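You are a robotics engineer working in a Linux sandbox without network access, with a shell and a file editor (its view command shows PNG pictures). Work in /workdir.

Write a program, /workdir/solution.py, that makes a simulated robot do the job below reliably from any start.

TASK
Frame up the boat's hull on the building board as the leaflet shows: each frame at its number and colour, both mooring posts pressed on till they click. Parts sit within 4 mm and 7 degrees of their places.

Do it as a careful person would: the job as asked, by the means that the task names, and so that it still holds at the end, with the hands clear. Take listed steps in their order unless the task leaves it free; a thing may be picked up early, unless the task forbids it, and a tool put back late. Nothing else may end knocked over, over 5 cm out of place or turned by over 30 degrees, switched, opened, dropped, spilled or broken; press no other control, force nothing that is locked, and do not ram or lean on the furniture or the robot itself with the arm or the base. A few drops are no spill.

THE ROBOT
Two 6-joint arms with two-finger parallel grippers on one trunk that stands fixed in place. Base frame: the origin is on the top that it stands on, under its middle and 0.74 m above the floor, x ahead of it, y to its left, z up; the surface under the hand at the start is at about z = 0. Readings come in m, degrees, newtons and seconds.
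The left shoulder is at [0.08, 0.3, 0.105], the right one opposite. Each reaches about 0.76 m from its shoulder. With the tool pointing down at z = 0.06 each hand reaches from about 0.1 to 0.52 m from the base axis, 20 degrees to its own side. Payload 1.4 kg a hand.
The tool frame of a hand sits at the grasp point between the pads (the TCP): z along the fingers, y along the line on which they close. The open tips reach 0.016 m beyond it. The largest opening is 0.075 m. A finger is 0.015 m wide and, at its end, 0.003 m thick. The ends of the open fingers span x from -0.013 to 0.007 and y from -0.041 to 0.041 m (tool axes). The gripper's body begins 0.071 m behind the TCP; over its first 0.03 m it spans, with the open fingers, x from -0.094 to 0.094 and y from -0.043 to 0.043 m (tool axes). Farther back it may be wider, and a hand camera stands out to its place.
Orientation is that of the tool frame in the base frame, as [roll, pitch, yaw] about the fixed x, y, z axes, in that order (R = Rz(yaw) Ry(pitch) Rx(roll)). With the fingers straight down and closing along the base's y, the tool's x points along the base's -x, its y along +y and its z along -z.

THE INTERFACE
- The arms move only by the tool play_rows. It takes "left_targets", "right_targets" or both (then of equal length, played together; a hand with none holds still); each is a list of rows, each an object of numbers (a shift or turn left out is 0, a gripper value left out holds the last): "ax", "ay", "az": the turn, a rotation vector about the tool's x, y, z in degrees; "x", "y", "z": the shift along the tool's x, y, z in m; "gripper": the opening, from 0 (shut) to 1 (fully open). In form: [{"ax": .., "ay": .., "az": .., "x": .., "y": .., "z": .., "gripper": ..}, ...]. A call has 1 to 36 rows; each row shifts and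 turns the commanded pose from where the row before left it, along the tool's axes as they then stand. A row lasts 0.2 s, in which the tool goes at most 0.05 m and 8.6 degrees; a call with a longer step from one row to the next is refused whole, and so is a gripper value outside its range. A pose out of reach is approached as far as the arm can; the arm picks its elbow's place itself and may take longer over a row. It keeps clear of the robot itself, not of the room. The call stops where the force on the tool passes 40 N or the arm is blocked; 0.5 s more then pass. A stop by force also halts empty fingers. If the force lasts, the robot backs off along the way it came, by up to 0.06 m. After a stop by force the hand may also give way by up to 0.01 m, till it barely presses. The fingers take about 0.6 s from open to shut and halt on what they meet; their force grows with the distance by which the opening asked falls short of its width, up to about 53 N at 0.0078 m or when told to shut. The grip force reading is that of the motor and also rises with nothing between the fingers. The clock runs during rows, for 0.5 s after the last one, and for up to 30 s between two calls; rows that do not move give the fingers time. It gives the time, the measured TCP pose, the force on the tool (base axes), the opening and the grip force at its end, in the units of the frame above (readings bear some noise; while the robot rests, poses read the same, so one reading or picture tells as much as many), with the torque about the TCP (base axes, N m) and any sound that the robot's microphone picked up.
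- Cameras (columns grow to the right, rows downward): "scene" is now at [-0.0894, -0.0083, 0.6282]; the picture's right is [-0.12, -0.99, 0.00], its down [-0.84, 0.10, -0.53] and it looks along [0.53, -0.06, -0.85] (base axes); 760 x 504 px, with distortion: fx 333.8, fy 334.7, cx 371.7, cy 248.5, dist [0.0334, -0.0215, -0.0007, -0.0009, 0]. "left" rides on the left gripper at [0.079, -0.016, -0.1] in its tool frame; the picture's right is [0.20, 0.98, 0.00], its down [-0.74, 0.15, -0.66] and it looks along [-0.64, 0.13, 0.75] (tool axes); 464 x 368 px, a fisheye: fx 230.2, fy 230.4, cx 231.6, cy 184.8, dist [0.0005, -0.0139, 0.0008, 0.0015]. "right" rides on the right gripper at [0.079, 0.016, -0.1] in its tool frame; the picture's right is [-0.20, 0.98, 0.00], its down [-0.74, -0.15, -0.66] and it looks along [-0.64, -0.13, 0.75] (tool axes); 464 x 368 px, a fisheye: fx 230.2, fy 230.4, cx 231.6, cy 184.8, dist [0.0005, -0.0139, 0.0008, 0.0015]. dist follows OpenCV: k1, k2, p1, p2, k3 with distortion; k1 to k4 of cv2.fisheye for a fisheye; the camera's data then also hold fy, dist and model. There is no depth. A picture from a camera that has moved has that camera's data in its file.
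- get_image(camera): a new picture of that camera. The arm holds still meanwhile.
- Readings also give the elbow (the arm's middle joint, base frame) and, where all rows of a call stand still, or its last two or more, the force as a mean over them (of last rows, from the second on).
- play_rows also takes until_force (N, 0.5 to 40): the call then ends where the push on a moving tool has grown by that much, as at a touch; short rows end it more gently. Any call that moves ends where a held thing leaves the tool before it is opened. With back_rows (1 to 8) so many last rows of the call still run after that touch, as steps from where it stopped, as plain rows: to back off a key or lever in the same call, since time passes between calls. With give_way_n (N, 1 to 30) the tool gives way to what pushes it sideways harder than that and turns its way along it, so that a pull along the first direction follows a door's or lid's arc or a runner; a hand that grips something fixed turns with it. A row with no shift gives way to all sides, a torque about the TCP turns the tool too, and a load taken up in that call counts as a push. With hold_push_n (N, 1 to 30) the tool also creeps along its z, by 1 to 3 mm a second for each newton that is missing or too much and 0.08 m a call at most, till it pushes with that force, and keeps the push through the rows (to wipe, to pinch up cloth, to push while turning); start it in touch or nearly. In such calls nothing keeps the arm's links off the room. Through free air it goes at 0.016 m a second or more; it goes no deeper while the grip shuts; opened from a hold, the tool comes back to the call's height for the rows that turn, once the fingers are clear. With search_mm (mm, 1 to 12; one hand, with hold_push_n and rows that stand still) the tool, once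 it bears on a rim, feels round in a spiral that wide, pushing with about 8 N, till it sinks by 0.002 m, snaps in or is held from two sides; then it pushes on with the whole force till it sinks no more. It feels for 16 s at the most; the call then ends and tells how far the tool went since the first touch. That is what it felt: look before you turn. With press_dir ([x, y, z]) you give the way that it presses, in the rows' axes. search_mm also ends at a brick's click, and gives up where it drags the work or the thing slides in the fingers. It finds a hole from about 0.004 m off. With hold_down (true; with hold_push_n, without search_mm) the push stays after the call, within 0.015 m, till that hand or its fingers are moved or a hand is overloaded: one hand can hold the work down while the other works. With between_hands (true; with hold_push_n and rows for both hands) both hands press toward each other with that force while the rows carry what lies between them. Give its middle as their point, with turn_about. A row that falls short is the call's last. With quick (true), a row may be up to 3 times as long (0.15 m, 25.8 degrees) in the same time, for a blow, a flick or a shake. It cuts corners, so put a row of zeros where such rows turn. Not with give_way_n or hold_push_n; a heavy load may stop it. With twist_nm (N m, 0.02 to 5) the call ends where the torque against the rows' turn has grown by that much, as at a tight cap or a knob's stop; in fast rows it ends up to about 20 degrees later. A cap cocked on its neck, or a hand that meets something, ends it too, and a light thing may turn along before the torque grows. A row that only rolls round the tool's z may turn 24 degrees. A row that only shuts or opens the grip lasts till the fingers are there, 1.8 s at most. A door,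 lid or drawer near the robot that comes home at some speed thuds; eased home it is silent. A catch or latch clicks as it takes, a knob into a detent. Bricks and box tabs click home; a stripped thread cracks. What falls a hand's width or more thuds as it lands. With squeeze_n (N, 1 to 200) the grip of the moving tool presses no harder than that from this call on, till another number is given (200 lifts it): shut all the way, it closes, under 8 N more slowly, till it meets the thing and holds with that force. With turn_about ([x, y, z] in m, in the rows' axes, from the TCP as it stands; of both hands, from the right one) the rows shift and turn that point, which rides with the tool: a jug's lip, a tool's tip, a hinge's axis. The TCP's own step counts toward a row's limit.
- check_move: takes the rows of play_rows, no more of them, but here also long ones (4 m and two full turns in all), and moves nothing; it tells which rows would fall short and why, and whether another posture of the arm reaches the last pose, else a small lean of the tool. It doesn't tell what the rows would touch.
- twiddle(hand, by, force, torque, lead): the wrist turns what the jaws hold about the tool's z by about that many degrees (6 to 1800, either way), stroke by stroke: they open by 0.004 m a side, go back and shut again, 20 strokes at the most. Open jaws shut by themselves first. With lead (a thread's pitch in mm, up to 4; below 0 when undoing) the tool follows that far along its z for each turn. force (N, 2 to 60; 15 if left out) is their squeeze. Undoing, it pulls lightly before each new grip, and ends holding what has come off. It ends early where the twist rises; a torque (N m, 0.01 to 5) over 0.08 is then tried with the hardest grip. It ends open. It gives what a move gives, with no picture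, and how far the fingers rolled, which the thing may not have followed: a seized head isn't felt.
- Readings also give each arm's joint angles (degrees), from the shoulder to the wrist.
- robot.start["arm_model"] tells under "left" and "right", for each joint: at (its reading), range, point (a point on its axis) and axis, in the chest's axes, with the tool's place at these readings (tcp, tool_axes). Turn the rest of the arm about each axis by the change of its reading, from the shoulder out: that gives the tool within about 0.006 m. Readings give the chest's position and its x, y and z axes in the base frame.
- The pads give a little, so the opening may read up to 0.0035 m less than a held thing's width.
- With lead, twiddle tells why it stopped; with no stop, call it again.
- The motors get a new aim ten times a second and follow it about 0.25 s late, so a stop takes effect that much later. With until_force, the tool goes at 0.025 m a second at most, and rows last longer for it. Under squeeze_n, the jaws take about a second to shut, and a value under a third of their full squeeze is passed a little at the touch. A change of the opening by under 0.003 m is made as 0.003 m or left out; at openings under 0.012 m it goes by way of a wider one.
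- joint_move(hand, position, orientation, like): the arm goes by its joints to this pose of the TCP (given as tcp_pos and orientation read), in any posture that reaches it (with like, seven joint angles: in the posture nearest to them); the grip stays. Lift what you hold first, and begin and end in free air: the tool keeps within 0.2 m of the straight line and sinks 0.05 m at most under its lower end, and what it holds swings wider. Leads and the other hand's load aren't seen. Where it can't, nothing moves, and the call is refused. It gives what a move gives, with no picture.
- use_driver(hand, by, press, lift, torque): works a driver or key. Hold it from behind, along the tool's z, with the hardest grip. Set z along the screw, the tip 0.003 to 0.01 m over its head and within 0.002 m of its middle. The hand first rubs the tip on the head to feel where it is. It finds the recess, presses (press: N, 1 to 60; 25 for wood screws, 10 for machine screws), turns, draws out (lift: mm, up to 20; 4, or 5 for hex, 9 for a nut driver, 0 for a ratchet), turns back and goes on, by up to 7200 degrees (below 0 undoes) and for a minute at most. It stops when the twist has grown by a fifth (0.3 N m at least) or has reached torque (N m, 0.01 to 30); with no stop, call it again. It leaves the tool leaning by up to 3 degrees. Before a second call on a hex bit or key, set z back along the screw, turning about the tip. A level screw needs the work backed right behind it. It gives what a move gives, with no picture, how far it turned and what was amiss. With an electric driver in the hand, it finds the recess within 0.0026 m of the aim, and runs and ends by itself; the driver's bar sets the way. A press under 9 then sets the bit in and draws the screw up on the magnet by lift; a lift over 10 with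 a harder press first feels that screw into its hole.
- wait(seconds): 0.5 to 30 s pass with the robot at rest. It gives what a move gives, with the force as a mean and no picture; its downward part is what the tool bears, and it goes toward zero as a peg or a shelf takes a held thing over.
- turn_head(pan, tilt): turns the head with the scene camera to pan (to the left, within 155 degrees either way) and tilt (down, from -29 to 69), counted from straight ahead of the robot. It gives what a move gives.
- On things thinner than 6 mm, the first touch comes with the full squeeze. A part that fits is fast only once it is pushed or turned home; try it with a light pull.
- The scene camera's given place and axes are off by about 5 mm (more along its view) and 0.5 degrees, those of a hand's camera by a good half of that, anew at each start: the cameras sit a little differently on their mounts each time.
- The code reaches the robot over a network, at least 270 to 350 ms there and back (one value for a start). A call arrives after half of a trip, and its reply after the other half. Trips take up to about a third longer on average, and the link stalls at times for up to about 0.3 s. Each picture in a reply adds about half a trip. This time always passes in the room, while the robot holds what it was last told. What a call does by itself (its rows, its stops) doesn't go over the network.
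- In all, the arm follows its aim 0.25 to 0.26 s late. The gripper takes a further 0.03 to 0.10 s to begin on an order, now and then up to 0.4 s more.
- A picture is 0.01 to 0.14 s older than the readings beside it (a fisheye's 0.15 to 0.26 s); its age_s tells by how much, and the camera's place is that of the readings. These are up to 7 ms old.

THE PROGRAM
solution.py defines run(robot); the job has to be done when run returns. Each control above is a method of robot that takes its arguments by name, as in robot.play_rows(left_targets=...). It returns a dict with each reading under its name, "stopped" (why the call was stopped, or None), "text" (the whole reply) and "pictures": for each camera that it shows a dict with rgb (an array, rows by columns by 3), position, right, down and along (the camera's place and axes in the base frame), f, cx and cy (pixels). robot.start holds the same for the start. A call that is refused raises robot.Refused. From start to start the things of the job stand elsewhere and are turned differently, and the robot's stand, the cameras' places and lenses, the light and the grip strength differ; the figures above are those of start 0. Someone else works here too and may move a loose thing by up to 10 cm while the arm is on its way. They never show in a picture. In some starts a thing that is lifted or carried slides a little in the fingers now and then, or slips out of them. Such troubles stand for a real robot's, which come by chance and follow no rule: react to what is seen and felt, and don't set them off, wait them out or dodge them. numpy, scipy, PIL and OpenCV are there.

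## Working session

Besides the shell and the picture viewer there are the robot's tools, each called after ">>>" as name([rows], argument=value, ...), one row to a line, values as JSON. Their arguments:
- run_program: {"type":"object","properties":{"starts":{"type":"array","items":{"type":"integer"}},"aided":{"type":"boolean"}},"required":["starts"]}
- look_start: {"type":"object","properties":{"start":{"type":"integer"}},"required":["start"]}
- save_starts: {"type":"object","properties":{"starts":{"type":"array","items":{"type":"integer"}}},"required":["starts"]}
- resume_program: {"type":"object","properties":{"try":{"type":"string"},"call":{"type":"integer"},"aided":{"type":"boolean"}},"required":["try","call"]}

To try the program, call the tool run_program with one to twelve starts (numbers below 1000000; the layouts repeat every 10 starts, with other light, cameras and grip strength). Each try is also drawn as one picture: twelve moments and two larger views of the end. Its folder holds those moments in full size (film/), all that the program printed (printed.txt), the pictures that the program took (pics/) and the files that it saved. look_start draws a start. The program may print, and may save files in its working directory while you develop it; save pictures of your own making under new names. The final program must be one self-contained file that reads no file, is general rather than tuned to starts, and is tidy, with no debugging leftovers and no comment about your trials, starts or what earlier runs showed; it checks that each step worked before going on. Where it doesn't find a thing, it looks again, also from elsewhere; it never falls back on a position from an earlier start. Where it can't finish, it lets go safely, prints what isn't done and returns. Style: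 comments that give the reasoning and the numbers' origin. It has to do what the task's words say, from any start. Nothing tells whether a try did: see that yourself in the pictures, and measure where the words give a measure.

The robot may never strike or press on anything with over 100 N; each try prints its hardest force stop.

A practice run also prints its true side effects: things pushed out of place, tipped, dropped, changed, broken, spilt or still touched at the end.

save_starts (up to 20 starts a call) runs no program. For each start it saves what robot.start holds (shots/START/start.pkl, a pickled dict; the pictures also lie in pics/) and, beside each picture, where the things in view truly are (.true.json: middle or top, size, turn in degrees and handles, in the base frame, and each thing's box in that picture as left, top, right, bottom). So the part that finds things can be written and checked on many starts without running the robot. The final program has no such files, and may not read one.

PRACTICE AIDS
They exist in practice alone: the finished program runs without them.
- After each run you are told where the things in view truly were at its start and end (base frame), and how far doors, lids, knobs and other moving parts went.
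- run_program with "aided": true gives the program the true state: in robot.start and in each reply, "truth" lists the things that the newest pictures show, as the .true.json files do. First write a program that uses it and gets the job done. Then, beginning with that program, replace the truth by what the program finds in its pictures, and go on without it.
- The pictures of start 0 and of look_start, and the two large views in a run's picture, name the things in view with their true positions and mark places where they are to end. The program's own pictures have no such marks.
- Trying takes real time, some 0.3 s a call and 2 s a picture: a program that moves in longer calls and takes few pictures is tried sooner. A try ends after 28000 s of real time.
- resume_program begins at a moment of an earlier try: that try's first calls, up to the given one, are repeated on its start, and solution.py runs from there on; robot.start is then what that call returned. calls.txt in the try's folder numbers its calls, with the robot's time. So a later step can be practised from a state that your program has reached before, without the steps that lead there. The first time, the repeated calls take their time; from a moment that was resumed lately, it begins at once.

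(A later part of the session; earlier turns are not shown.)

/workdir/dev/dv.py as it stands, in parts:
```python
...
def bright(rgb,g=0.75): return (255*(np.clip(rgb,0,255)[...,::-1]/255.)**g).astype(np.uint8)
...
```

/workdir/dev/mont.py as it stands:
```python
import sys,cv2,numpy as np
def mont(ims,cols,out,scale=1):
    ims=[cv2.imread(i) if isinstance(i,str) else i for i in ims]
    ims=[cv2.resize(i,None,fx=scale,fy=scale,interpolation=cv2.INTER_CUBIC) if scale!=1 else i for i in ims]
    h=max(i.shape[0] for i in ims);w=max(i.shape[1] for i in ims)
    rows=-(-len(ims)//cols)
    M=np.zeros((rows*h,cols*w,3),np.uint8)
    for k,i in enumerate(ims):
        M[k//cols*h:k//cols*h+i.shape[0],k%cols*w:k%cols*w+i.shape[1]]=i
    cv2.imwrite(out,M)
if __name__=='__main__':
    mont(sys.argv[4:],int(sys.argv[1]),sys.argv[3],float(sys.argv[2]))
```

>>> run_program(starts=[0,1,2,3,4,5,6,7,8,9], aided=true)

```text
start 0: the program ran to its end; ended at 28 s after 21 calls; force stops 0; side effects: none; picture: runs/011_start0/film.png
truly, at the start (base frame, m): plywood keel middle [0.206, 0.085, 0.049], turned -108.0 degrees; hull frame middle [0.181, -0.198, 0.04], turned -116.0 degrees; hull frame middle [0.223, -0.218, 0.04], turned -116.0 degrees; hull frame middle [0.264, -0.238, 0.04], turned -116.0 degrees; hull frame middle [0.306, -0.258, 0.04], turned -116.0 degrees; hull frame middle [0.216, -0.42, 0.04], turned -83.0 degrees; hull frame middle [0.261, -0.414, 0.04], turned -83.0 degrees; hull frame middle [0.307, -0.408, 0.04], turned -83.0 degrees; hull frame middle [0.353, -0.402, 0.04], turned -83.0 degrees; motor bed middle [0.267, -0.535, 0.016], turned -71.0 degrees; servo bed middle [0.419, -0.482, 0.016], turned -74.0 degrees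; ballast saddle middle [0.434, -0.553, 0.012], turned -116.0 degrees; deck stringer middle [0.132, 0.113, 0.023], turned -108.0 degrees; deck stringer middle [0.168, 0.095, 0.023], turned -108.0 degrees; pointed foredeck middle [0.55, -0.379, 0.008], turned -99.0 degrees; rounded afterdeck middle [0.341, 0.298, 0.008], turned -83.0 degrees
truly, at the end (base frame, m): plywood keel middle [0.206, 0.085, 0.049], turned -108.0 degrees; hull frame middle [0.181, -0.198, 0.04], turned -116.0 degrees; hull frame middle [0.223, -0.218, 0.04], turned -116.0 degrees; hull frame middle [0.264, -0.238, 0.04], turned -116.0 degrees; hull frame middle [0.306, -0.258, 0.04], turned -116.0 degrees; hull frame middle [0.307, -0.408, 0.04], turned -83.0 degrees; hull frame middle [0.353, -0.402, 0.04], turned -83.0 degrees; deck stringer middle [0.132, 0.113, 0.023], turned -108.0 degrees; deck stringer middle [0.168, 0.095, 0.023], turned -108.0 degrees; pointed foredeck middle [0.55, -0.379, 0.008], turned -99.0 degrees; rounded afterdeck middle [0.341, 0.298, 0.008], turned -83.0 degrees; mooring post middle [0.549, 0.393, 0.011], turned -156.0 degrees; mooring post middle [0.382, 0.407, 0.011], turned 149.0 degrees; sanding block middle [-0.195, -1.005, 0.135], turned -177.0 degrees; green lead middle [0.244, 0.565, 0.003]; wooden keel blank middle [-0.36, -1.0, 0.125], turned 176.0 degrees
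left [20, -10, 85, 90, 0, 0] [-20.1, -9.7, 0.0, 98.4, 77.5, 89.8, 0.3] None 11.1
left [70, -10, 85, 90, 0, 0] [-69.8, -10.1, 0.0, 98.8, 76.1, 90.2, 0.3] None 12.7
left [115, 0, 75, 95, 0, 0] [-114.7, -0.2, 0.0, 89.0, 80.4, 90.1, 0.5] None 14.2
right [20, -10, 85, 90, 0, 0] [-20.2, -9.8, 0.0, 98.7, 76.7, 90.0, -3.3] None 15.4
right [70, -10, 85, 90, 0, 0] [-69.9, -10.0, 0.0, 98.7, 76.2, 90.1, -0.1] None 17.0
right [115, 0, 75, 95, 0, 0] [-114.9, -0.3, 0.0, 89.2, 80.4, 90.0, 0.0] None 18.5
left [120, 28, 42, 98, 0, 0] [-120.0, 28.1, 0.0, 55.4, 83.7, 90.0, 0.1] None 20.3
right [120, 28, 42, 98, 0, 0] [-119.9, 27.6, 0.0, 56.1, 83.3, 90.0, -0.1] None 21.7

start 1: the program ran to its end; ended at 30 s after 21 calls; force stops 0; side effects: none; picture: runs/011_start1/film.png
truly, at the start (base frame, m): plywood keel middle [0.351, 0.214, 0.049], turned -77.0 degrees; hull frame middle [0.219, -0.191, 0.04], turned -84.0 degrees; hull frame middle [0.265, -0.186, 0.04], turned -84.0 degrees; hull frame middle [0.311, -0.181, 0.04], turned -84.0 degrees; hull frame middle [0.356, -0.177, 0.04], turned -84.0 degrees; hull frame middle [0.298, -0.351, 0.04], turned -75.0 degrees; hull frame middle [0.343, -0.339, 0.04], turned -75.0 degrees; hull frame middle [0.387, -0.327, 0.04], turned -75.0 degrees; hull frame middle [0.432, -0.315, 0.04], turned -75.0 degrees; motor bed middle [0.233, -0.48, 0.016], turned -94.0 degrees; servo bed middle [0.397, -0.485, 0.016], turned -124.0 degrees; ballast saddle middle [0.47, -0.463, 0.012], turned -94.0 degrees; deck stringer middle [0.273, 0.199, 0.023], turned -77.0 degrees; deck stringer middle [0.313, 0.203, 0.023], turned -77.0 degrees; pointed foredeck middle [0.547, -0.333, 0.008], turned -106.0 degrees; rounded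 afterdeck middle [0.606, 0.319, 0.008], turned -115.0 degrees
truly, at the end (base frame, m): plywood keel middle [0.351, 0.214, 0.049], turned -77.0 degrees; hull frame middle [0.219, -0.191, 0.04], turned -84.0 degrees; hull frame middle [0.265, -0.186, 0.04], turned -84.0 degrees; hull frame middle [0.311, -0.181, 0.04], turned -84.0 degrees; hull frame middle [0.356, -0.177, 0.04], turned -84.0 degrees; hull frame middle [0.298, -0.351, 0.04], turned -75.0 degrees; hull frame middle [0.343, -0.339, 0.04], turned -75.0 degrees; hull frame middle [0.387, -0.327, 0.04], turned -75.0 degrees; hull frame middle [0.432, -0.315, 0.04], turned -75.0 degrees; deck stringer middle [0.273, 0.199, 0.023], turned -77.0 degrees; deck stringer middle [0.313, 0.203, 0.023], turned -77.0 degrees; pointed foredeck middle [0.547, -0.333, 0.008], turned -106.0 degrees; rounded afterdeck middle [0.606, 0.319, 0.008], turned -115.0 degrees; mooring post middle [0.52, 0.423, 0.011], turned -176.0 degrees; mooring post middle [0.369, 0.443, 0.011], turned -162.0 degrees; wooden keel blank middle [-0.31, -0.95, 0.125], turned 176.0 degrees
left [20, -10, 85, 90, 0, 0] [-19.8, -9.8, 0.0, 99.0, 77.1, 90.4, 0.8] None 11.8
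left [70, -10, 85, 90, 0, 0] [-69.7, -10.1, 0.0, 98.9, 76.3, 90.5, 0.5] None 13.4
left [115, 0, 75, 95, 0, 0] [-114.8, -0.2, 0.0, 89.0, 80.4, 89.9, -0.5] None 15.0
right [20, -10, 85, 90, 0, 0] [-20.0, -9.7, 0.0, 98.4, 77.5, 90.0, 0.4] None 16.4
right [70, -10, 85, 90, 0, 0] [-69.9, -10.2, 0.0, 98.9, 76.1, 90.2, 0.5] None 18.1
right [115, 0, 75, 95, 0, 0] [-114.6, -0.3, 0.0, 89.1, 80.3, 90.2, 0.4] None 19.7
left [120, 28, 42, 98, 0, 0] [-120.1, 27.8, 0.0, 55.8, 83.4, 89.7, -0.6] None 21.8
right [120, 28, 42, 98, 0, 0] [-120.1, 27.7, 0.0, 56.2, 83.3, 90.1, 0.0] None 23.2

start 2: the program ran to its end; ended at 30 s after 21 calls; force stops 0; side effects: none; picture: runs/011_start2/film.png
truly, at the start (base frame, m): plywood keel middle [0.356, 0.266, 0.049], turned -100.0 degrees; hull frame middle [0.239, -0.227, 0.04], turned -76.0 degrees; hull frame middle [0.284, -0.217, 0.04], turned -76.0 degrees; hull frame middle [0.328, -0.206, 0.04], turned -76.0 degrees; hull frame middle [0.373, -0.195, 0.04], turned -76.0 degrees; hull frame middle [0.258, -0.358, 0.04], turned -84.0 degrees; hull frame middle [0.304, -0.353, 0.04], turned -84.0 degrees; hull frame middle [0.35, -0.348, 0.04], turned -84.0 degrees; hull frame middle [0.396, -0.343, 0.04], turned -84.0 degrees; motor bed middle [0.27, -0.457, 0.016], turned -94.0 degrees; servo bed middle [0.375, -0.444, 0.016], turned -54.0 degrees; ballast saddle middle [0.449, -0.504, 0.012], turned -119.0 degrees; deck stringer middle [0.279, 0.283, 0.023], turned -100.0 degrees; deck stringer middle [0.318, 0.27, 0.023], turned -100.0 degrees; pointed foredeck middle [0.582, -0.337, 0.008], turned -85.0 degrees; rounded afterdeck middle [0.518, 0.318, 0.008], turned -54.0 degrees
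truly, at the end (base frame, m): plywood keel middle [0.356, 0.266, 0.049], turned -100.0 degrees; hull frame middle [0.239, -0.227, 0.04], turned -76.0 degrees; hull frame middle [0.284, -0.217, 0.04], turned -76.0 degrees; hull frame middle [0.328, -0.206, 0.04], turned -76.0 degrees; hull frame middle [0.373, -0.195, 0.04], turned -76.0 degrees; hull frame middle [0.258, -0.358, 0.04], turned -84.0 degrees; hull frame middle [0.304, -0.353, 0.04], turned -84.0 degrees; hull frame middle [0.35, -0.348, 0.04], turned -84.0 degrees; hull frame middle [0.396, -0.343, 0.04], turned -84.0 degrees; motor bed middle [0.27, -0.457, 0.016], turned -94.0 degrees; servo bed middle [0.375, -0.444, 0.016], turned -54.0 degrees; deck stringer middle [0.279, 0.283, 0.023], turned -100.0 degrees; deck stringer middle [0.318, 0.27, 0.023], turned -100.0 degrees; pointed foredeck middle [0.582, -0.337, 0.008], turned -85.0 degrees; rounded afterdeck middle [0.518, 0.318, 0.008], turned -54.0 degrees; mooring post middle [0.493, 0.449, 0.011], turned -171.0 degrees
left [20, -10, 85, 90, 0, 0] [-19.9, -9.7, 0.0, 98.4, 77.4, 90.0, 0.6] None 11.6
left [70, -10, 85, 90, 0, 0] [-69.8, -10.2, 0.0, 98.9, 76.1, 90.3, 0.4] None 13.3
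left [115, 0, 75, 95, 0, 0] [-114.8, -0.2, 0.0, 88.9, 80.5, 90.1, 0.1] None 15.0
right [20, -10, 85, 90, 0, 0] [-20.0, -9.8, 0.0, 98.5, 77.5, 90.0, 0.1] None 16.4
right [70, -10, 85, 90, 0, 0] [-69.6, -10.0, 0.0, 98.8, 76.0, 90.2, -0.4] None 18.1
right [115, 0, 75, 95, 0, 0] [-114.9, -0.1, 0.0, 88.9, 80.6, 90.1, -0.4] None 19.6
left [120, 28, 42, 98, 0, 0] [-119.9, 28.0, 0.0, 55.6, 83.5, 90.0, -0.4] None 21.7
right [120, 28, 42, 98, 0, 0] [-120.0, 27.9, 0.0, 55.8, 83.6, 90.1, 0.1] None 23.1

start 3: the program ran to its end; ended at 30 s after 21 calls; force stops 0; side effects: none; picture: runs/011_start3/film.png
truly, at the start (base frame, m): plywood keel middle [0.339, 0.197, 0.049], turned -89.0 degrees; hull frame middle [0.235, -0.214, 0.04], turned -84.0 degrees; hull frame middle [0.281, -0.209, 0.04], turned -84.0 degrees; hull frame middle [0.327, -0.204, 0.04], turned -84.0 degrees; hull frame middle [0.373, -0.2, 0.04], turned -84.0 degrees; hull frame middle [0.206, -0.336, 0.04], turned -98.0 degrees; hull frame middle [0.252, -0.342, 0.04], turned -98.0 degrees; hull frame middle [0.297, -0.349, 0.04], turned -98.0 degrees; hull frame middle [0.343, -0.355, 0.04], turned -98.0 degrees; motor bed middle [0.355, -0.493, 0.016], turned -119.0 degrees; servo bed middle [0.44, -0.413, 0.016], turned -89.0 degrees; ballast saddle middle [0.435, -0.476, 0.012], turned -124.0 degrees; deck stringer middle [0.259, 0.2, 0.023], turned -89.0 degrees; deck stringer middle [0.3, 0.194, 0.023], turned -89.0 degrees; pointed foredeck middle [0.578, -0.338, 0.008], turned -122.0 degrees; rounded afterdeck middle [0.519, 0.304, 0.008], turned -74.0 degrees
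truly, at the end (base frame, m): plywood keel middle [0.339, 0.197, 0.049], turned -89.0 degrees; hull frame middle [0.235, -0.214, 0.04], turned -84.0 degrees; hull frame middle [0.281, -0.209, 0.04], turned -84.0 degrees; hull frame middle [0.327, -0.204, 0.04], turned -84.0 degrees; hull frame middle [0.373, -0.2, 0.04], turned -84.0 degrees; hull frame middle [0.297, -0.349, 0.04], turned -98.0 degrees; hull frame middle [0.343, -0.355, 0.04], turned -98.0 degrees; deck stringer middle [0.259, 0.2, 0.023], turned -89.0 degrees; deck stringer middle [0.3, 0.194, 0.023], turned -89.0 degrees; pointed foredeck middle [0.578, -0.338, 0.008], turned -122.0 degrees; rounded afterdeck middle [0.519, 0.304, 0.008], turned -74.0 degrees; mooring post middle [0.478, 0.437, 0.011], turned -174.0 degrees; mooring post middle [0.366, 0.423, 0.011], turned -154.0 degrees; wooden keel blank middle [-0.31, -0.95, 0.125], turned 176.0 degrees; wood offcut middle [-0.4, -0.985, 0.123], turned -110.0 degrees; green lead middle [0.294, 0.615, 0.003]
left [20, -10, 85, 90, 0, 0] [-19.8, -9.5, 0.0, 98.3, 77.5, 89.9, 0.1] None 11.9
left [70, -10, 85, 90, 0, 0] [-69.8, -9.7, 0.0, 98.5, 76.0, 90.3, -0.2] None 13.5
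left [115, 0, 75, 95, 0, 0] [-114.9, -0.1, 0.0, 89.0, 80.5, 90.0, 0.4] None 15.2
right [20, -10, 85, 90, 0, 0] [-20.0, -9.7, 0.0, 98.5, 77.5, 90.1, 0.4] None 16.7
right [70, -10, 85, 90, 0, 0] [-69.8, -10.0, 0.0, 98.7, 76.2, 90.3, 0.5] None 18.3
right [115, 0, 75, 95, 0, 0] [-114.8, -0.1, 0.0, 88.9, 80.6, 90.1, 0.2] None 19.9
left [120, 28, 42, 98, 0, 0] [-120.1, 28.1, 0.0, 55.4, 83.8, 89.9, 0.4] None 21.9
right [120, 28, 42, 98, 0, 0] [-119.9, 27.4, 0.0, 56.6, 83.0, 90.0, -0.1] None 23.4

start 4: the program ran to its end; ended at 29 s after 21 calls; force stops 0; side effects: none; picture: runs/011_start4/film.png
truly, at the start (base frame, m): plywood keel middle [0.274, 0.208, 0.049], turned -90.0 degrees; hull frame middle [0.182, -0.176, 0.04], turned -96.0 degrees; hull frame middle [0.228, -0.181, 0.04], turned -96.0 degrees; hull frame middle [0.274, -0.186, 0.04], turned -96.0 degrees; hull frame middle [0.32, -0.191, 0.04], turned -96.0 degrees; hull frame middle [0.278, -0.333, 0.04], turned -87.0 degrees; hull frame middle [0.324, -0.331, 0.04], turned -87.0 degrees; hull frame middle [0.369, -0.329, 0.04], turned -87.0 degrees; hull frame middle [0.415, -0.326, 0.04], turned -87.0 degrees; motor bed middle [0.3, -0.508, 0.016], turned -77.0 degrees; servo bed middle [0.356, -0.45, 0.016], turned -111.0 degrees; ballast saddle middle [0.515, -0.454, 0.012], turned -84.0 degrees; deck stringer middle [0.195, 0.211, 0.023], turned -90.0 degrees; deck stringer middle [0.235, 0.205, 0.023], turned -90.0 degrees; pointed foredeck middle [0.614, -0.318, 0.008], turned -91.0 degrees; rounded afterdeck middle [0.493, 0.331, 0.008], turned -125.0 degrees
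truly, at the end (base frame, m): plywood keel middle [0.274, 0.208, 0.049], turned -90.0 degrees; hull frame middle [0.182, -0.176, 0.04], turned -96.0 degrees; hull frame middle [0.228, -0.181, 0.04], turned -96.0 degrees; hull frame middle [0.274, -0.186, 0.04], turned -96.0 degrees; hull frame middle [0.32, -0.191, 0.04], turned -96.0 degrees; hull frame middle [0.278, -0.333, 0.04], turned -87.0 degrees; hull frame middle [0.324, -0.331, 0.04], turned -87.0 degrees; hull frame middle [0.369, -0.329, 0.04], turned -87.0 degrees; hull frame middle [0.415, -0.326, 0.04], turned -87.0 degrees; deck stringer middle [0.195, 0.211, 0.023], turned -90.0 degrees; deck stringer middle [0.235, 0.205, 0.023], turned -90.0 degrees; pointed foredeck middle [0.614, -0.318, 0.008], turned -91.0 degrees; rounded afterdeck middle [0.493, 0.331, 0.008], turned -125.0 degrees; mooring post middle [0.509, 0.439, 0.011], turned 179.0 degrees; mooring post middle [0.397, 0.413, 0.011], turned -177.0 degrees; wooden keel blank middle [-0.31, -0.95, 0.125], turned 176.0 degrees
left [20, -10, 85, 90, 0, 0] [-19.9, -9.6, 0.0, 98.3, 77.4, 90.1, 0.5] None 11.4
left [70, -10, 85, 90, 0, 0] [-70.0, -10.3, 0.0, 99.1, 76.2, 90.4, 0.4] None 13.1
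left [115, 0, 75, 95, 0, 0] [-114.7, -0.4, 0.0, 89.2, 80.3, 90.1, 0.1] None 14.7
right [20, -10, 85, 90, 0, 0] [-19.8, -9.6, 0.0, 98.4, 77.6, 90.1, 0.5] None 16.1
right [70, -10, 85, 90, 0, 0] [-69.5, -10.1, 0.0, 98.9, 76.2, 90.4, 0.5] None 17.7
right [115, 0, 75, 95, 0, 0] [-114.8, -0.2, 0.0, 88.9, 80.5, 89.8, -0.1] None 19.3
left [120, 28, 42, 98, 0, 0] [-120.0, 27.6, 0.0, 56.3, 83.1, 89.9, -0.5] None 21.2
right [120, 28, 42, 98, 0, 0] [-120.0, 27.8, 0.0, 55.9, 83.5, 89.8, -0.4] None 22.7

start 5: the program ran to its end; ended at 29 s after 21 calls; force stops 0; side effects: none; picture: runs/011_start5/film.png
truly, at the start (base frame, m): plywood keel middle [0.275, 0.215, 0.049], turned -72.0 degrees; hull frame middle [0.173, -0.203, 0.04], turned -83.0 degrees; hull frame middle [0.219, -0.197, 0.04], turned -83.0 degrees; hull frame middle [0.264, -0.191, 0.04], turned -83.0 degrees; hull frame middle [0.31, -0.186, 0.04], turned -83.0 degrees; hull frame middle [0.287, -0.351, 0.04], turned -90.0 degrees; hull frame middle [0.333, -0.351, 0.04], turned -90.0 degrees; hull frame middle [0.379, -0.351, 0.04], turned -90.0 degrees; hull frame middle [0.425, -0.351, 0.04], turned -90.0 degrees; motor bed middle [0.304, -0.443, 0.016], turned -64.0 degrees; servo bed middle [0.428, -0.478, 0.016], turned -88.0 degrees; ballast saddle middle [0.53, -0.437, 0.012], turned -76.0 degrees; deck stringer middle [0.199, 0.193, 0.023], turned -72.0 degrees; deck stringer middle [0.239, 0.2, 0.023], turned -72.0 degrees; pointed foredeck middle [0.613, -0.337, 0.008], turned -82.0 degrees; rounded afterdeck middle [0.586, 0.319, 0.008], turned -99.0 degrees
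truly, at the end (base frame, m): plywood keel middle [0.275, 0.215, 0.049], turned -72.0 degrees; hull frame middle [0.173, -0.203, 0.04], turned -83.0 degrees; hull frame middle [0.219, -0.197, 0.04], turned -83.0 degrees; hull frame middle [0.264, -0.191, 0.04], turned -83.0 degrees; hull frame middle [0.31, -0.186, 0.04], turned -83.0 degrees; hull frame middle [0.287, -0.351, 0.04], turned -90.0 degrees; hull frame middle [0.333, -0.351, 0.04], turned -90.0 degrees; hull frame middle [0.379, -0.351, 0.04], turned -90.0 degrees; hull frame middle [0.425, -0.351, 0.04], turned -90.0 degrees; deck stringer middle [0.199, 0.193, 0.023], turned -72.0 degrees; deck stringer middle [0.239, 0.2, 0.023], turned -72.0 degrees; pointed foredeck middle [0.613, -0.337, 0.008], turned -82.0 degrees; rounded afterdeck middle [0.586, 0.319, 0.008], turned -99.0 degrees; mooring post middle [0.368, 0.444, 0.011], turned 174.0 degrees; mooring post middle [0.386, 0.411, 0.011], turned -170.0 degrees; sanding block middle [-0.145, -0.955, 0.135], turned -177.0 degrees
left [20, -10, 85, 90, 0, 0] [-19.9, -9.6, 0.0, 98.4, 77.4, 90.0, 0.6] None 11.3
left [70, -10, 85, 90, 0, 0] [-69.8, -10.2, 0.0, 99.0, 76.3, 90.3, 0.3] None 13.0
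left [115, 0, 75, 95, 0, 0] [-114.7, -0.1, 0.0, 88.8, 80.5, 90.1, 0.0] None 14.5
right [20, -10, 85, 90, 0, 0] [-19.8, -9.9, 0.0, 98.7, 77.4, 89.8, -0.4] None 15.9
right [70, -10, 85, 90, 0, 0] [-69.8, -9.7, 0.0, 98.5, 76.0, 90.0, -0.7] None 17.5
right [115, 0, 75, 95, 0, 0] [-114.8, -0.2, 0.0, 88.9, 80.6, 90.1, 0.1] None 19.0
left [120, 28, 42, 98, 0, 0] [-119.9, 27.7, 0.0, 56.2, 83.1, 90.0, -0.4] None 20.9
right [120, 28, 42, 98, 0, 0] [-120.0, 27.8, 0.0, 55.9, 83.7, 90.1, 0.5] None 22.3

start 6: the program ran to its end; ended at 28 s after 21 calls; force stops 0; side effects: none; picture: runs/011_start6/film.png
truly, at the start (base frame, m): plywood keel middle [0.187, 0.049, 0.049], turned -106.0 degrees; hull frame middle [0.169, -0.256, 0.04], turned -84.0 degrees; hull frame middle [0.215, -0.251, 0.04], turned -84.0 degrees; hull frame middle [0.261, -0.246, 0.04], turned -84.0 degrees; hull frame middle [0.307, -0.242, 0.04], turned -84.0 degrees; hull frame middle [0.193, -0.386, 0.04], turned -97.0 degrees; hull frame middle [0.239, -0.391, 0.04], turned -97.0 degrees; hull frame middle [0.285, -0.397, 0.04], turned -97.0 degrees; hull frame middle [0.33, -0.402, 0.04], turned -97.0 degrees; motor bed middle [0.28, -0.564, 0.016], turned -111.0 degrees; servo bed middle [0.303, -0.506, 0.016], turned -77.0 degrees; ballast saddle middle [0.431, -0.466, 0.012], turned -107.0 degrees; deck stringer middle [0.112, 0.074, 0.023], turned -106.0 degrees; deck stringer middle [0.149, 0.058, 0.023], turned -106.0 degrees; pointed foredeck middle [0.452, -0.361, 0.008], turned -82.0 degrees; rounded afterdeck middle [0.365, 0.261, 0.008], turned -93.0 degrees
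truly, at the end (base frame, m): plywood keel middle [0.187, 0.049, 0.049], turned -106.0 degrees; hull frame middle [0.169, -0.256, 0.04], turned -84.0 degrees; hull frame middle [0.215, -0.251, 0.04], turned -84.0 degrees; hull frame middle [0.261, -0.246, 0.04], turned -84.0 degrees; hull frame middle [0.307, -0.242, 0.04], turned -84.0 degrees; hull frame middle [0.193, -0.386, 0.04], turned -97.0 degrees; hull frame middle [0.239, -0.391, 0.04], turned -97.0 degrees; hull frame middle [0.285, -0.397, 0.04], turned -97.0 degrees; hull frame middle [0.33, -0.402, 0.04], turned -97.0 degrees; ballast saddle middle [0.431, -0.466, 0.012], turned -107.0 degrees; deck stringer middle [0.112, 0.074, 0.023], turned -106.0 degrees; deck stringer middle [0.149, 0.058, 0.023], turned -106.0 degrees; pointed foredeck middle [0.452, -0.361, 0.008], turned -82.0 degrees; rounded afterdeck middle [0.365, 0.261, 0.008], turned -93.0 degrees; mooring post middle [0.488, 0.404, 0.011], turned -150.0 degrees; mooring post middle [0.405, 0.398, 0.011], turned -149.0 degrees
left [20, -10, 85, 90, 0, 0] [-19.9, -9.9, 0.0, 98.7, 77.3, 89.9, 0.3] None 11.2
left [70, -10, 85, 90, 0, 0] [-69.8, -10.0, 0.0, 98.8, 76.1, 90.2, 0.1] None 12.8
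left [115, 0, 75, 95, 0, 0] [-114.7, -0.4, 0.0, 89.2, 80.4, 90.1, 0.5] None 14.4
right [20, -10, 85, 90, 0, 0] [-20.2, -9.9, 0.0, 98.7, 76.7, 90.0, -3.2] None 15.6
right [70, -10, 85, 90, 0, 0] [-69.9, -9.9, 0.0, 98.6, 76.1, 90.1, -0.5] None 17.2
right [115, 0, 75, 95, 0, 0] [-114.9, -0.3, 0.0, 89.1, 80.4, 90.0, -0.1] None 18.7
left [120, 28, 42, 98, 0, 0] [-120.0, 27.8, 0.0, 55.9, 83.5, 90.0, 0.3] None 20.6
right [120, 28, 42, 98, 0, 0] [-119.9, 27.6, 0.0, 56.1, 83.4, 90.0, -0.1] None 22.0

start 7: the program ran to its end; ended at 28 s after 21 calls; force stops 0; side effects: none; picture: runs/011_start7/film.png
truly, at the start (base frame, m): plywood keel middle [0.289, 0.205, 0.049], turned -100.0 degrees; hull frame middle [0.166, -0.201, 0.04], turned -120.0 degrees; hull frame middle [0.206, -0.224, 0.04], turned -120.0 degrees; hull frame middle [0.246, -0.246, 0.04], turned -120.0 degrees; hull frame middle [0.286, -0.269, 0.04], turned -120.0 degrees; hull frame middle [0.158, -0.41, 0.04], turned -87.0 degrees; hull frame middle [0.204, -0.408, 0.04], turned -87.0 degrees; hull frame middle [0.25, -0.406, 0.04], turned -87.0 degrees; hull frame middle [0.296, -0.404, 0.04], turned -87.0 degrees; motor bed middle [0.146, -0.493, 0.016], turned -82.0 degrees; servo bed middle [0.305, -0.516, 0.016], turned -118.0 degrees; ballast saddle middle [0.44, -0.47, 0.012], turned -101.0 degrees; deck stringer middle [0.212, 0.222, 0.023], turned -100.0 degrees; deck stringer middle [0.25, 0.209, 0.023], turned -100.0 degrees; pointed foredeck middle [0.413, -0.365, 0.008], turned -85.0 degrees; rounded afterdeck middle [0.463, 0.271, 0.008], turned -55.0 degrees
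truly, at the end (base frame, m): plywood keel middle [0.289, 0.205, 0.049], turned -100.0 degrees; hull frame middle [0.166, -0.201, 0.04], turned -120.0 degrees; hull frame middle [0.206, -0.224, 0.04], turned -120.0 degrees; hull frame middle [0.246, -0.246, 0.04], turned -120.0 degrees; hull frame middle [0.286, -0.269, 0.04], turned -120.0 degrees; hull frame middle [0.25, -0.406, 0.04], turned -87.0 degrees; hull frame middle [0.296, -0.404, 0.04], turned -87.0 degrees; ballast saddle middle [0.44, -0.47, 0.012], turned -101.0 degrees; deck stringer middle [0.212, 0.222, 0.023], turned -100.0 degrees; deck stringer middle [0.25, 0.209, 0.023], turned -100.0 degrees; pointed foredeck middle [0.413, -0.365, 0.008], turned -85.0 degrees; rounded afterdeck middle [0.463, 0.271, 0.008], turned -55.0 degrees; mooring post middle [0.531, 0.382, 0.011], turned -152.0 degrees; mooring post middle [0.431, 0.392, 0.011], turned 174.0 degrees; sanding block middle [-0.195, -1.005, 0.135], turned -177.0 degrees; wooden keel blank middle [-0.36, -1.0, 0.125], turned 176.0 degrees
left [20, -10, 85, 90, 0, 0] [-19.9, -9.5, 0.0, 98.3, 77.6, 90.0, 0.4] None 11.1
left [70, -10, 85, 90, 0, 0] [-70.0, -9.9, 0.0, 98.7, 76.2, 90.4, 0.4] None 12.8
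left [115, 0, 75, 95, 0, 0] [-114.8, -0.2, 0.0, 88.9, 80.5, 90.0, 0.2] None 14.3
right [20, -10, 85, 90, 0, 0] [-20.1, -9.9, 0.0, 98.6, 76.6, 90.0, -3.0] None 15.5
right [70, -10, 85, 90, 0, 0] [-69.7, -10.1, 0.0, 98.9, 76.3, 90.5, 0.4] None 17.1
right [115, 0, 75, 95, 0, 0] [-114.7, -0.4, 0.0, 89.1, 80.3, 90.2, 0.0] None 18.7
left [120, 28, 42, 98, 0, 0] [-119.9, 27.7, 0.0, 56.0, 83.4, 89.9, -0.4] None 20.6
right [120, 28, 42, 98, 0, 0] [-120.0, 27.8, 0.0, 55.9, 83.4, 90.0, -0.6] None 22.1

start 8: the program ran to its end; ended at 30 s after 21 calls; force stops 0; side effects: none; picture: runs/011_start8/film.png
truly, at the start (base frame, m): plywood keel middle [0.297, 0.38, 0.049], turned -81.0 degrees; hull frame middle [0.135, 0.046, 0.04], turned -77.0 degrees; hull frame middle [0.18, 0.056, 0.04], turned -77.0 degrees; hull frame middle [0.224, 0.066, 0.04], turned -77.0 degrees; hull frame middle [0.269, 0.076, 0.04], turned -77.0 degrees; hull frame middle [0.217, -0.182, 0.04], turned -83.0 degrees; hull frame middle [0.263, -0.177, 0.04], turned -83.0 degrees; hull frame middle [0.309, -0.171, 0.04], turned -83.0 degrees; hull frame middle [0.354, -0.166, 0.04], turned -83.0 degrees; motor bed middle [0.212, -0.296, 0.016], turned -102.0 degrees; servo bed middle [0.344, -0.289, 0.016], turned -96.0 degrees; ballast saddle middle [0.426, -0.304, 0.012], turned -62.0 degrees; deck stringer middle [0.219, 0.371, 0.023], turned -81.0 degrees; deck stringer middle [0.259, 0.371, 0.023], turned -81.0 degrees; pointed foredeck middle [0.561, -0.172, 0.008], turned -70.0 degrees; rounded afterdeck middle [0.427, 0.464, 0.008], turned -101.0 degrees
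truly, at the end (base frame, m): plywood keel middle [0.297, 0.38, 0.049], turned -81.0 degrees; hull frame middle [0.135, 0.046, 0.04], turned -77.0 degrees; hull frame middle [0.18, 0.056, 0.04], turned -77.0 degrees; hull frame middle [0.224, 0.066, 0.04], turned -77.0 degrees; hull frame middle [0.269, 0.076, 0.04], turned -77.0 degrees; hull frame middle [0.217, -0.182, 0.04], turned -83.0 degrees; hull frame middle [0.263, -0.177, 0.04], turned -83.0 degrees; hull frame middle [0.309, -0.171, 0.04], turned -83.0 degrees; hull frame middle [0.354, -0.166, 0.04], turned -83.0 degrees; motor bed middle [0.212, -0.296, 0.016], turned -102.0 degrees; servo bed middle [0.344, -0.289, 0.016], turned -96.0 degrees; ballast saddle middle [0.426, -0.304, 0.012], turned -62.0 degrees; deck stringer middle [0.219, 0.371, 0.023], turned -81.0 degrees; deck stringer middle [0.259, 0.371, 0.023], turned -81.0 degrees; pointed foredeck middle [0.561, -0.172, 0.008], turned -70.0 degrees; rounded afterdeck middle [0.427, 0.464, 0.008], turned -101.0 degrees
left [20, -10, 85, 90, 0, 0] [-20.0, -9.7, 0.0, 98.5, 76.6, 89.9, -2.5] None 11.8
left [70, -10, 85, 90, 0, 0] [-69.8, -9.9, 0.0, 98.8, 76.0, 90.1, -0.4] None 13.4
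left [115, 0, 75, 95, 0, 0] [-114.9, -0.1, 0.0, 88.8, 80.7, 90.0, 0.2] None 14.9
right [20, -10, 85, 90, 0, 0] [-19.9, -9.9, 0.0, 98.7, 77.4, 89.9, 0.4] None 16.4
right [70, -10, 85, 90, 0, 0] [-69.7, -10.0, 0.0, 98.7, 76.1, 90.1, -0.1] None 18.0
right [115, 0, 75, 95, 0, 0] [-114.8, -0.2, 0.0, 89.0, 80.5, 90.0, -0.2] None 19.6
left [120, 28, 42, 98, 0, 0] [-120.0, 27.9, 0.0, 55.7, 83.7, 90.0, 0.3] None 21.5
right [120, 28, 42, 98, 0, 0] [-119.9, 27.8, 0.0, 55.9, 83.3, 90.0, -0.1] None 23.0

start 9: the program ran to its end; ended at 30 s after 21 calls; force stops 0; side effects: none; picture: runs/011_start9/film.png
truly, at the start (base frame, m): plywood keel middle [0.257, 0.219, 0.049], turned -78.0 degrees; hull frame middle [0.152, -0.141, 0.04], turned -103.0 degrees; hull frame middle [0.197, -0.152, 0.04], turned -103.0 degrees; hull frame middle [0.241, -0.162, 0.04], turned -103.0 degrees; hull frame middle [0.286, -0.173, 0.04], turned -103.0 degrees; hull frame middle [0.187, -0.345, 0.04], turned -87.0 degrees; hull frame middle [0.233, -0.343, 0.04], turned -87.0 degrees; hull frame middle [0.278, -0.341, 0.04], turned -87.0 degrees; hull frame middle [0.324, -0.339, 0.04], turned -87.0 degrees; motor bed middle [0.34, -0.478, 0.016], turned -60.0 degrees; servo bed middle [0.417, -0.413, 0.016], turned -112.0 degrees; ballast saddle middle [0.458, -0.479, 0.012], turned -94.0 degrees; deck stringer middle [0.179, 0.206, 0.023], turned -78.0 degrees; deck stringer middle [0.22, 0.208, 0.023], turned -78.0 degrees; pointed foredeck middle [0.506, -0.311, 0.008], turned -80.0 degrees; rounded afterdeck middle [0.528, 0.299, 0.008], turned -119.0 degrees
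truly, at the end (base frame, m): plywood keel middle [0.257, 0.219, 0.049], turned -78.0 degrees; hull frame middle [0.152, -0.141, 0.04], turned -103.0 degrees; hull frame middle [0.197, -0.152, 0.04], turned -103.0 degrees; hull frame middle [0.241, -0.162, 0.04], turned -103.0 degrees; hull frame middle [0.286, -0.173, 0.04], turned -103.0 degrees; hull frame middle [0.278, -0.341, 0.04], turned -87.0 degrees; hull frame middle [0.324, -0.339, 0.04], turned -87.0 degrees; deck stringer middle [0.179, 0.206, 0.023], turned -78.0 degrees; deck stringer middle [0.22, 0.208, 0.023], turned -78.0 degrees; pointed foredeck middle [0.506, -0.311, 0.008], turned -80.0 degrees; rounded afterdeck middle [0.528, 0.299, 0.008], turned -119.0 degrees; mooring post middle [0.416, 0.463, 0.011], turned 178.0 degrees; mooring post middle [0.557, 0.441, 0.011], turned 161.0 degrees; sanding block middle [-0.145, -0.955, 0.135], turned -177.0 degrees; wooden keel blank middle [-0.31, -0.95, 0.125], turned 176.0 degrees
left [20, -10, 85, 90, 0, 0] [-20.0, -10.0, 0.0, 99.1, 76.9, 90.0, 0.4] None 11.6
left [70, -10, 85, 90, 0, 0] [-69.9, -10.1, 0.0, 98.9, 76.5, 90.6, 0.4] None 13.2
left [115, 0, 75, 95, 0, 0] [-114.8, -0.5, 0.0, 89.2, 80.3, 90.0, -0.1] None 14.8
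right [20, -10, 85, 90, 0, 0] [-19.9, -9.8, 0.0, 98.5, 77.5, 89.9, -0.3] None 16.2
right [70, -10, 85, 90, 0, 0] [-69.9, -9.9, 0.0, 98.7, 76.0, 89.9, -0.4] None 17.9
right [115, 0, 75, 95, 0, 0] [-115.0, -0.2, 0.0, 89.0, 80.5, 90.0, 0.1] None 19.4
left [120, 28, 42, 98, 0, 0] [-120.0, 27.5, 0.0, 56.4, 82.9, 89.9, -0.6] None 21.6
right [120, 28, 42, 98, 0, 0] [-120.0, 27.5, 0.0, 56.4, 83.4, 90.0, 0.4] None 23.2
```

```bash
cd /workdir && python3 - <<'E'
import sys;sys.path.insert(0,'dev')
from dv import *
LL=[pickle.load(open(f'runs/011_start{s}/log.pkl','rb')) for s in range(10)]
mont([bright(LL[s][k]['pic']['rgb']) for s in (0,1,5,6,8,9) for k in(1,0)],4,'tmp/a.png',0.52)
mont([bright(LL[s][k]['pic']['rgb'],0.85) for s in (7,8) for k in(2,3)],2,'tmp/b.png',1)
E
```

```text
(no output)
```

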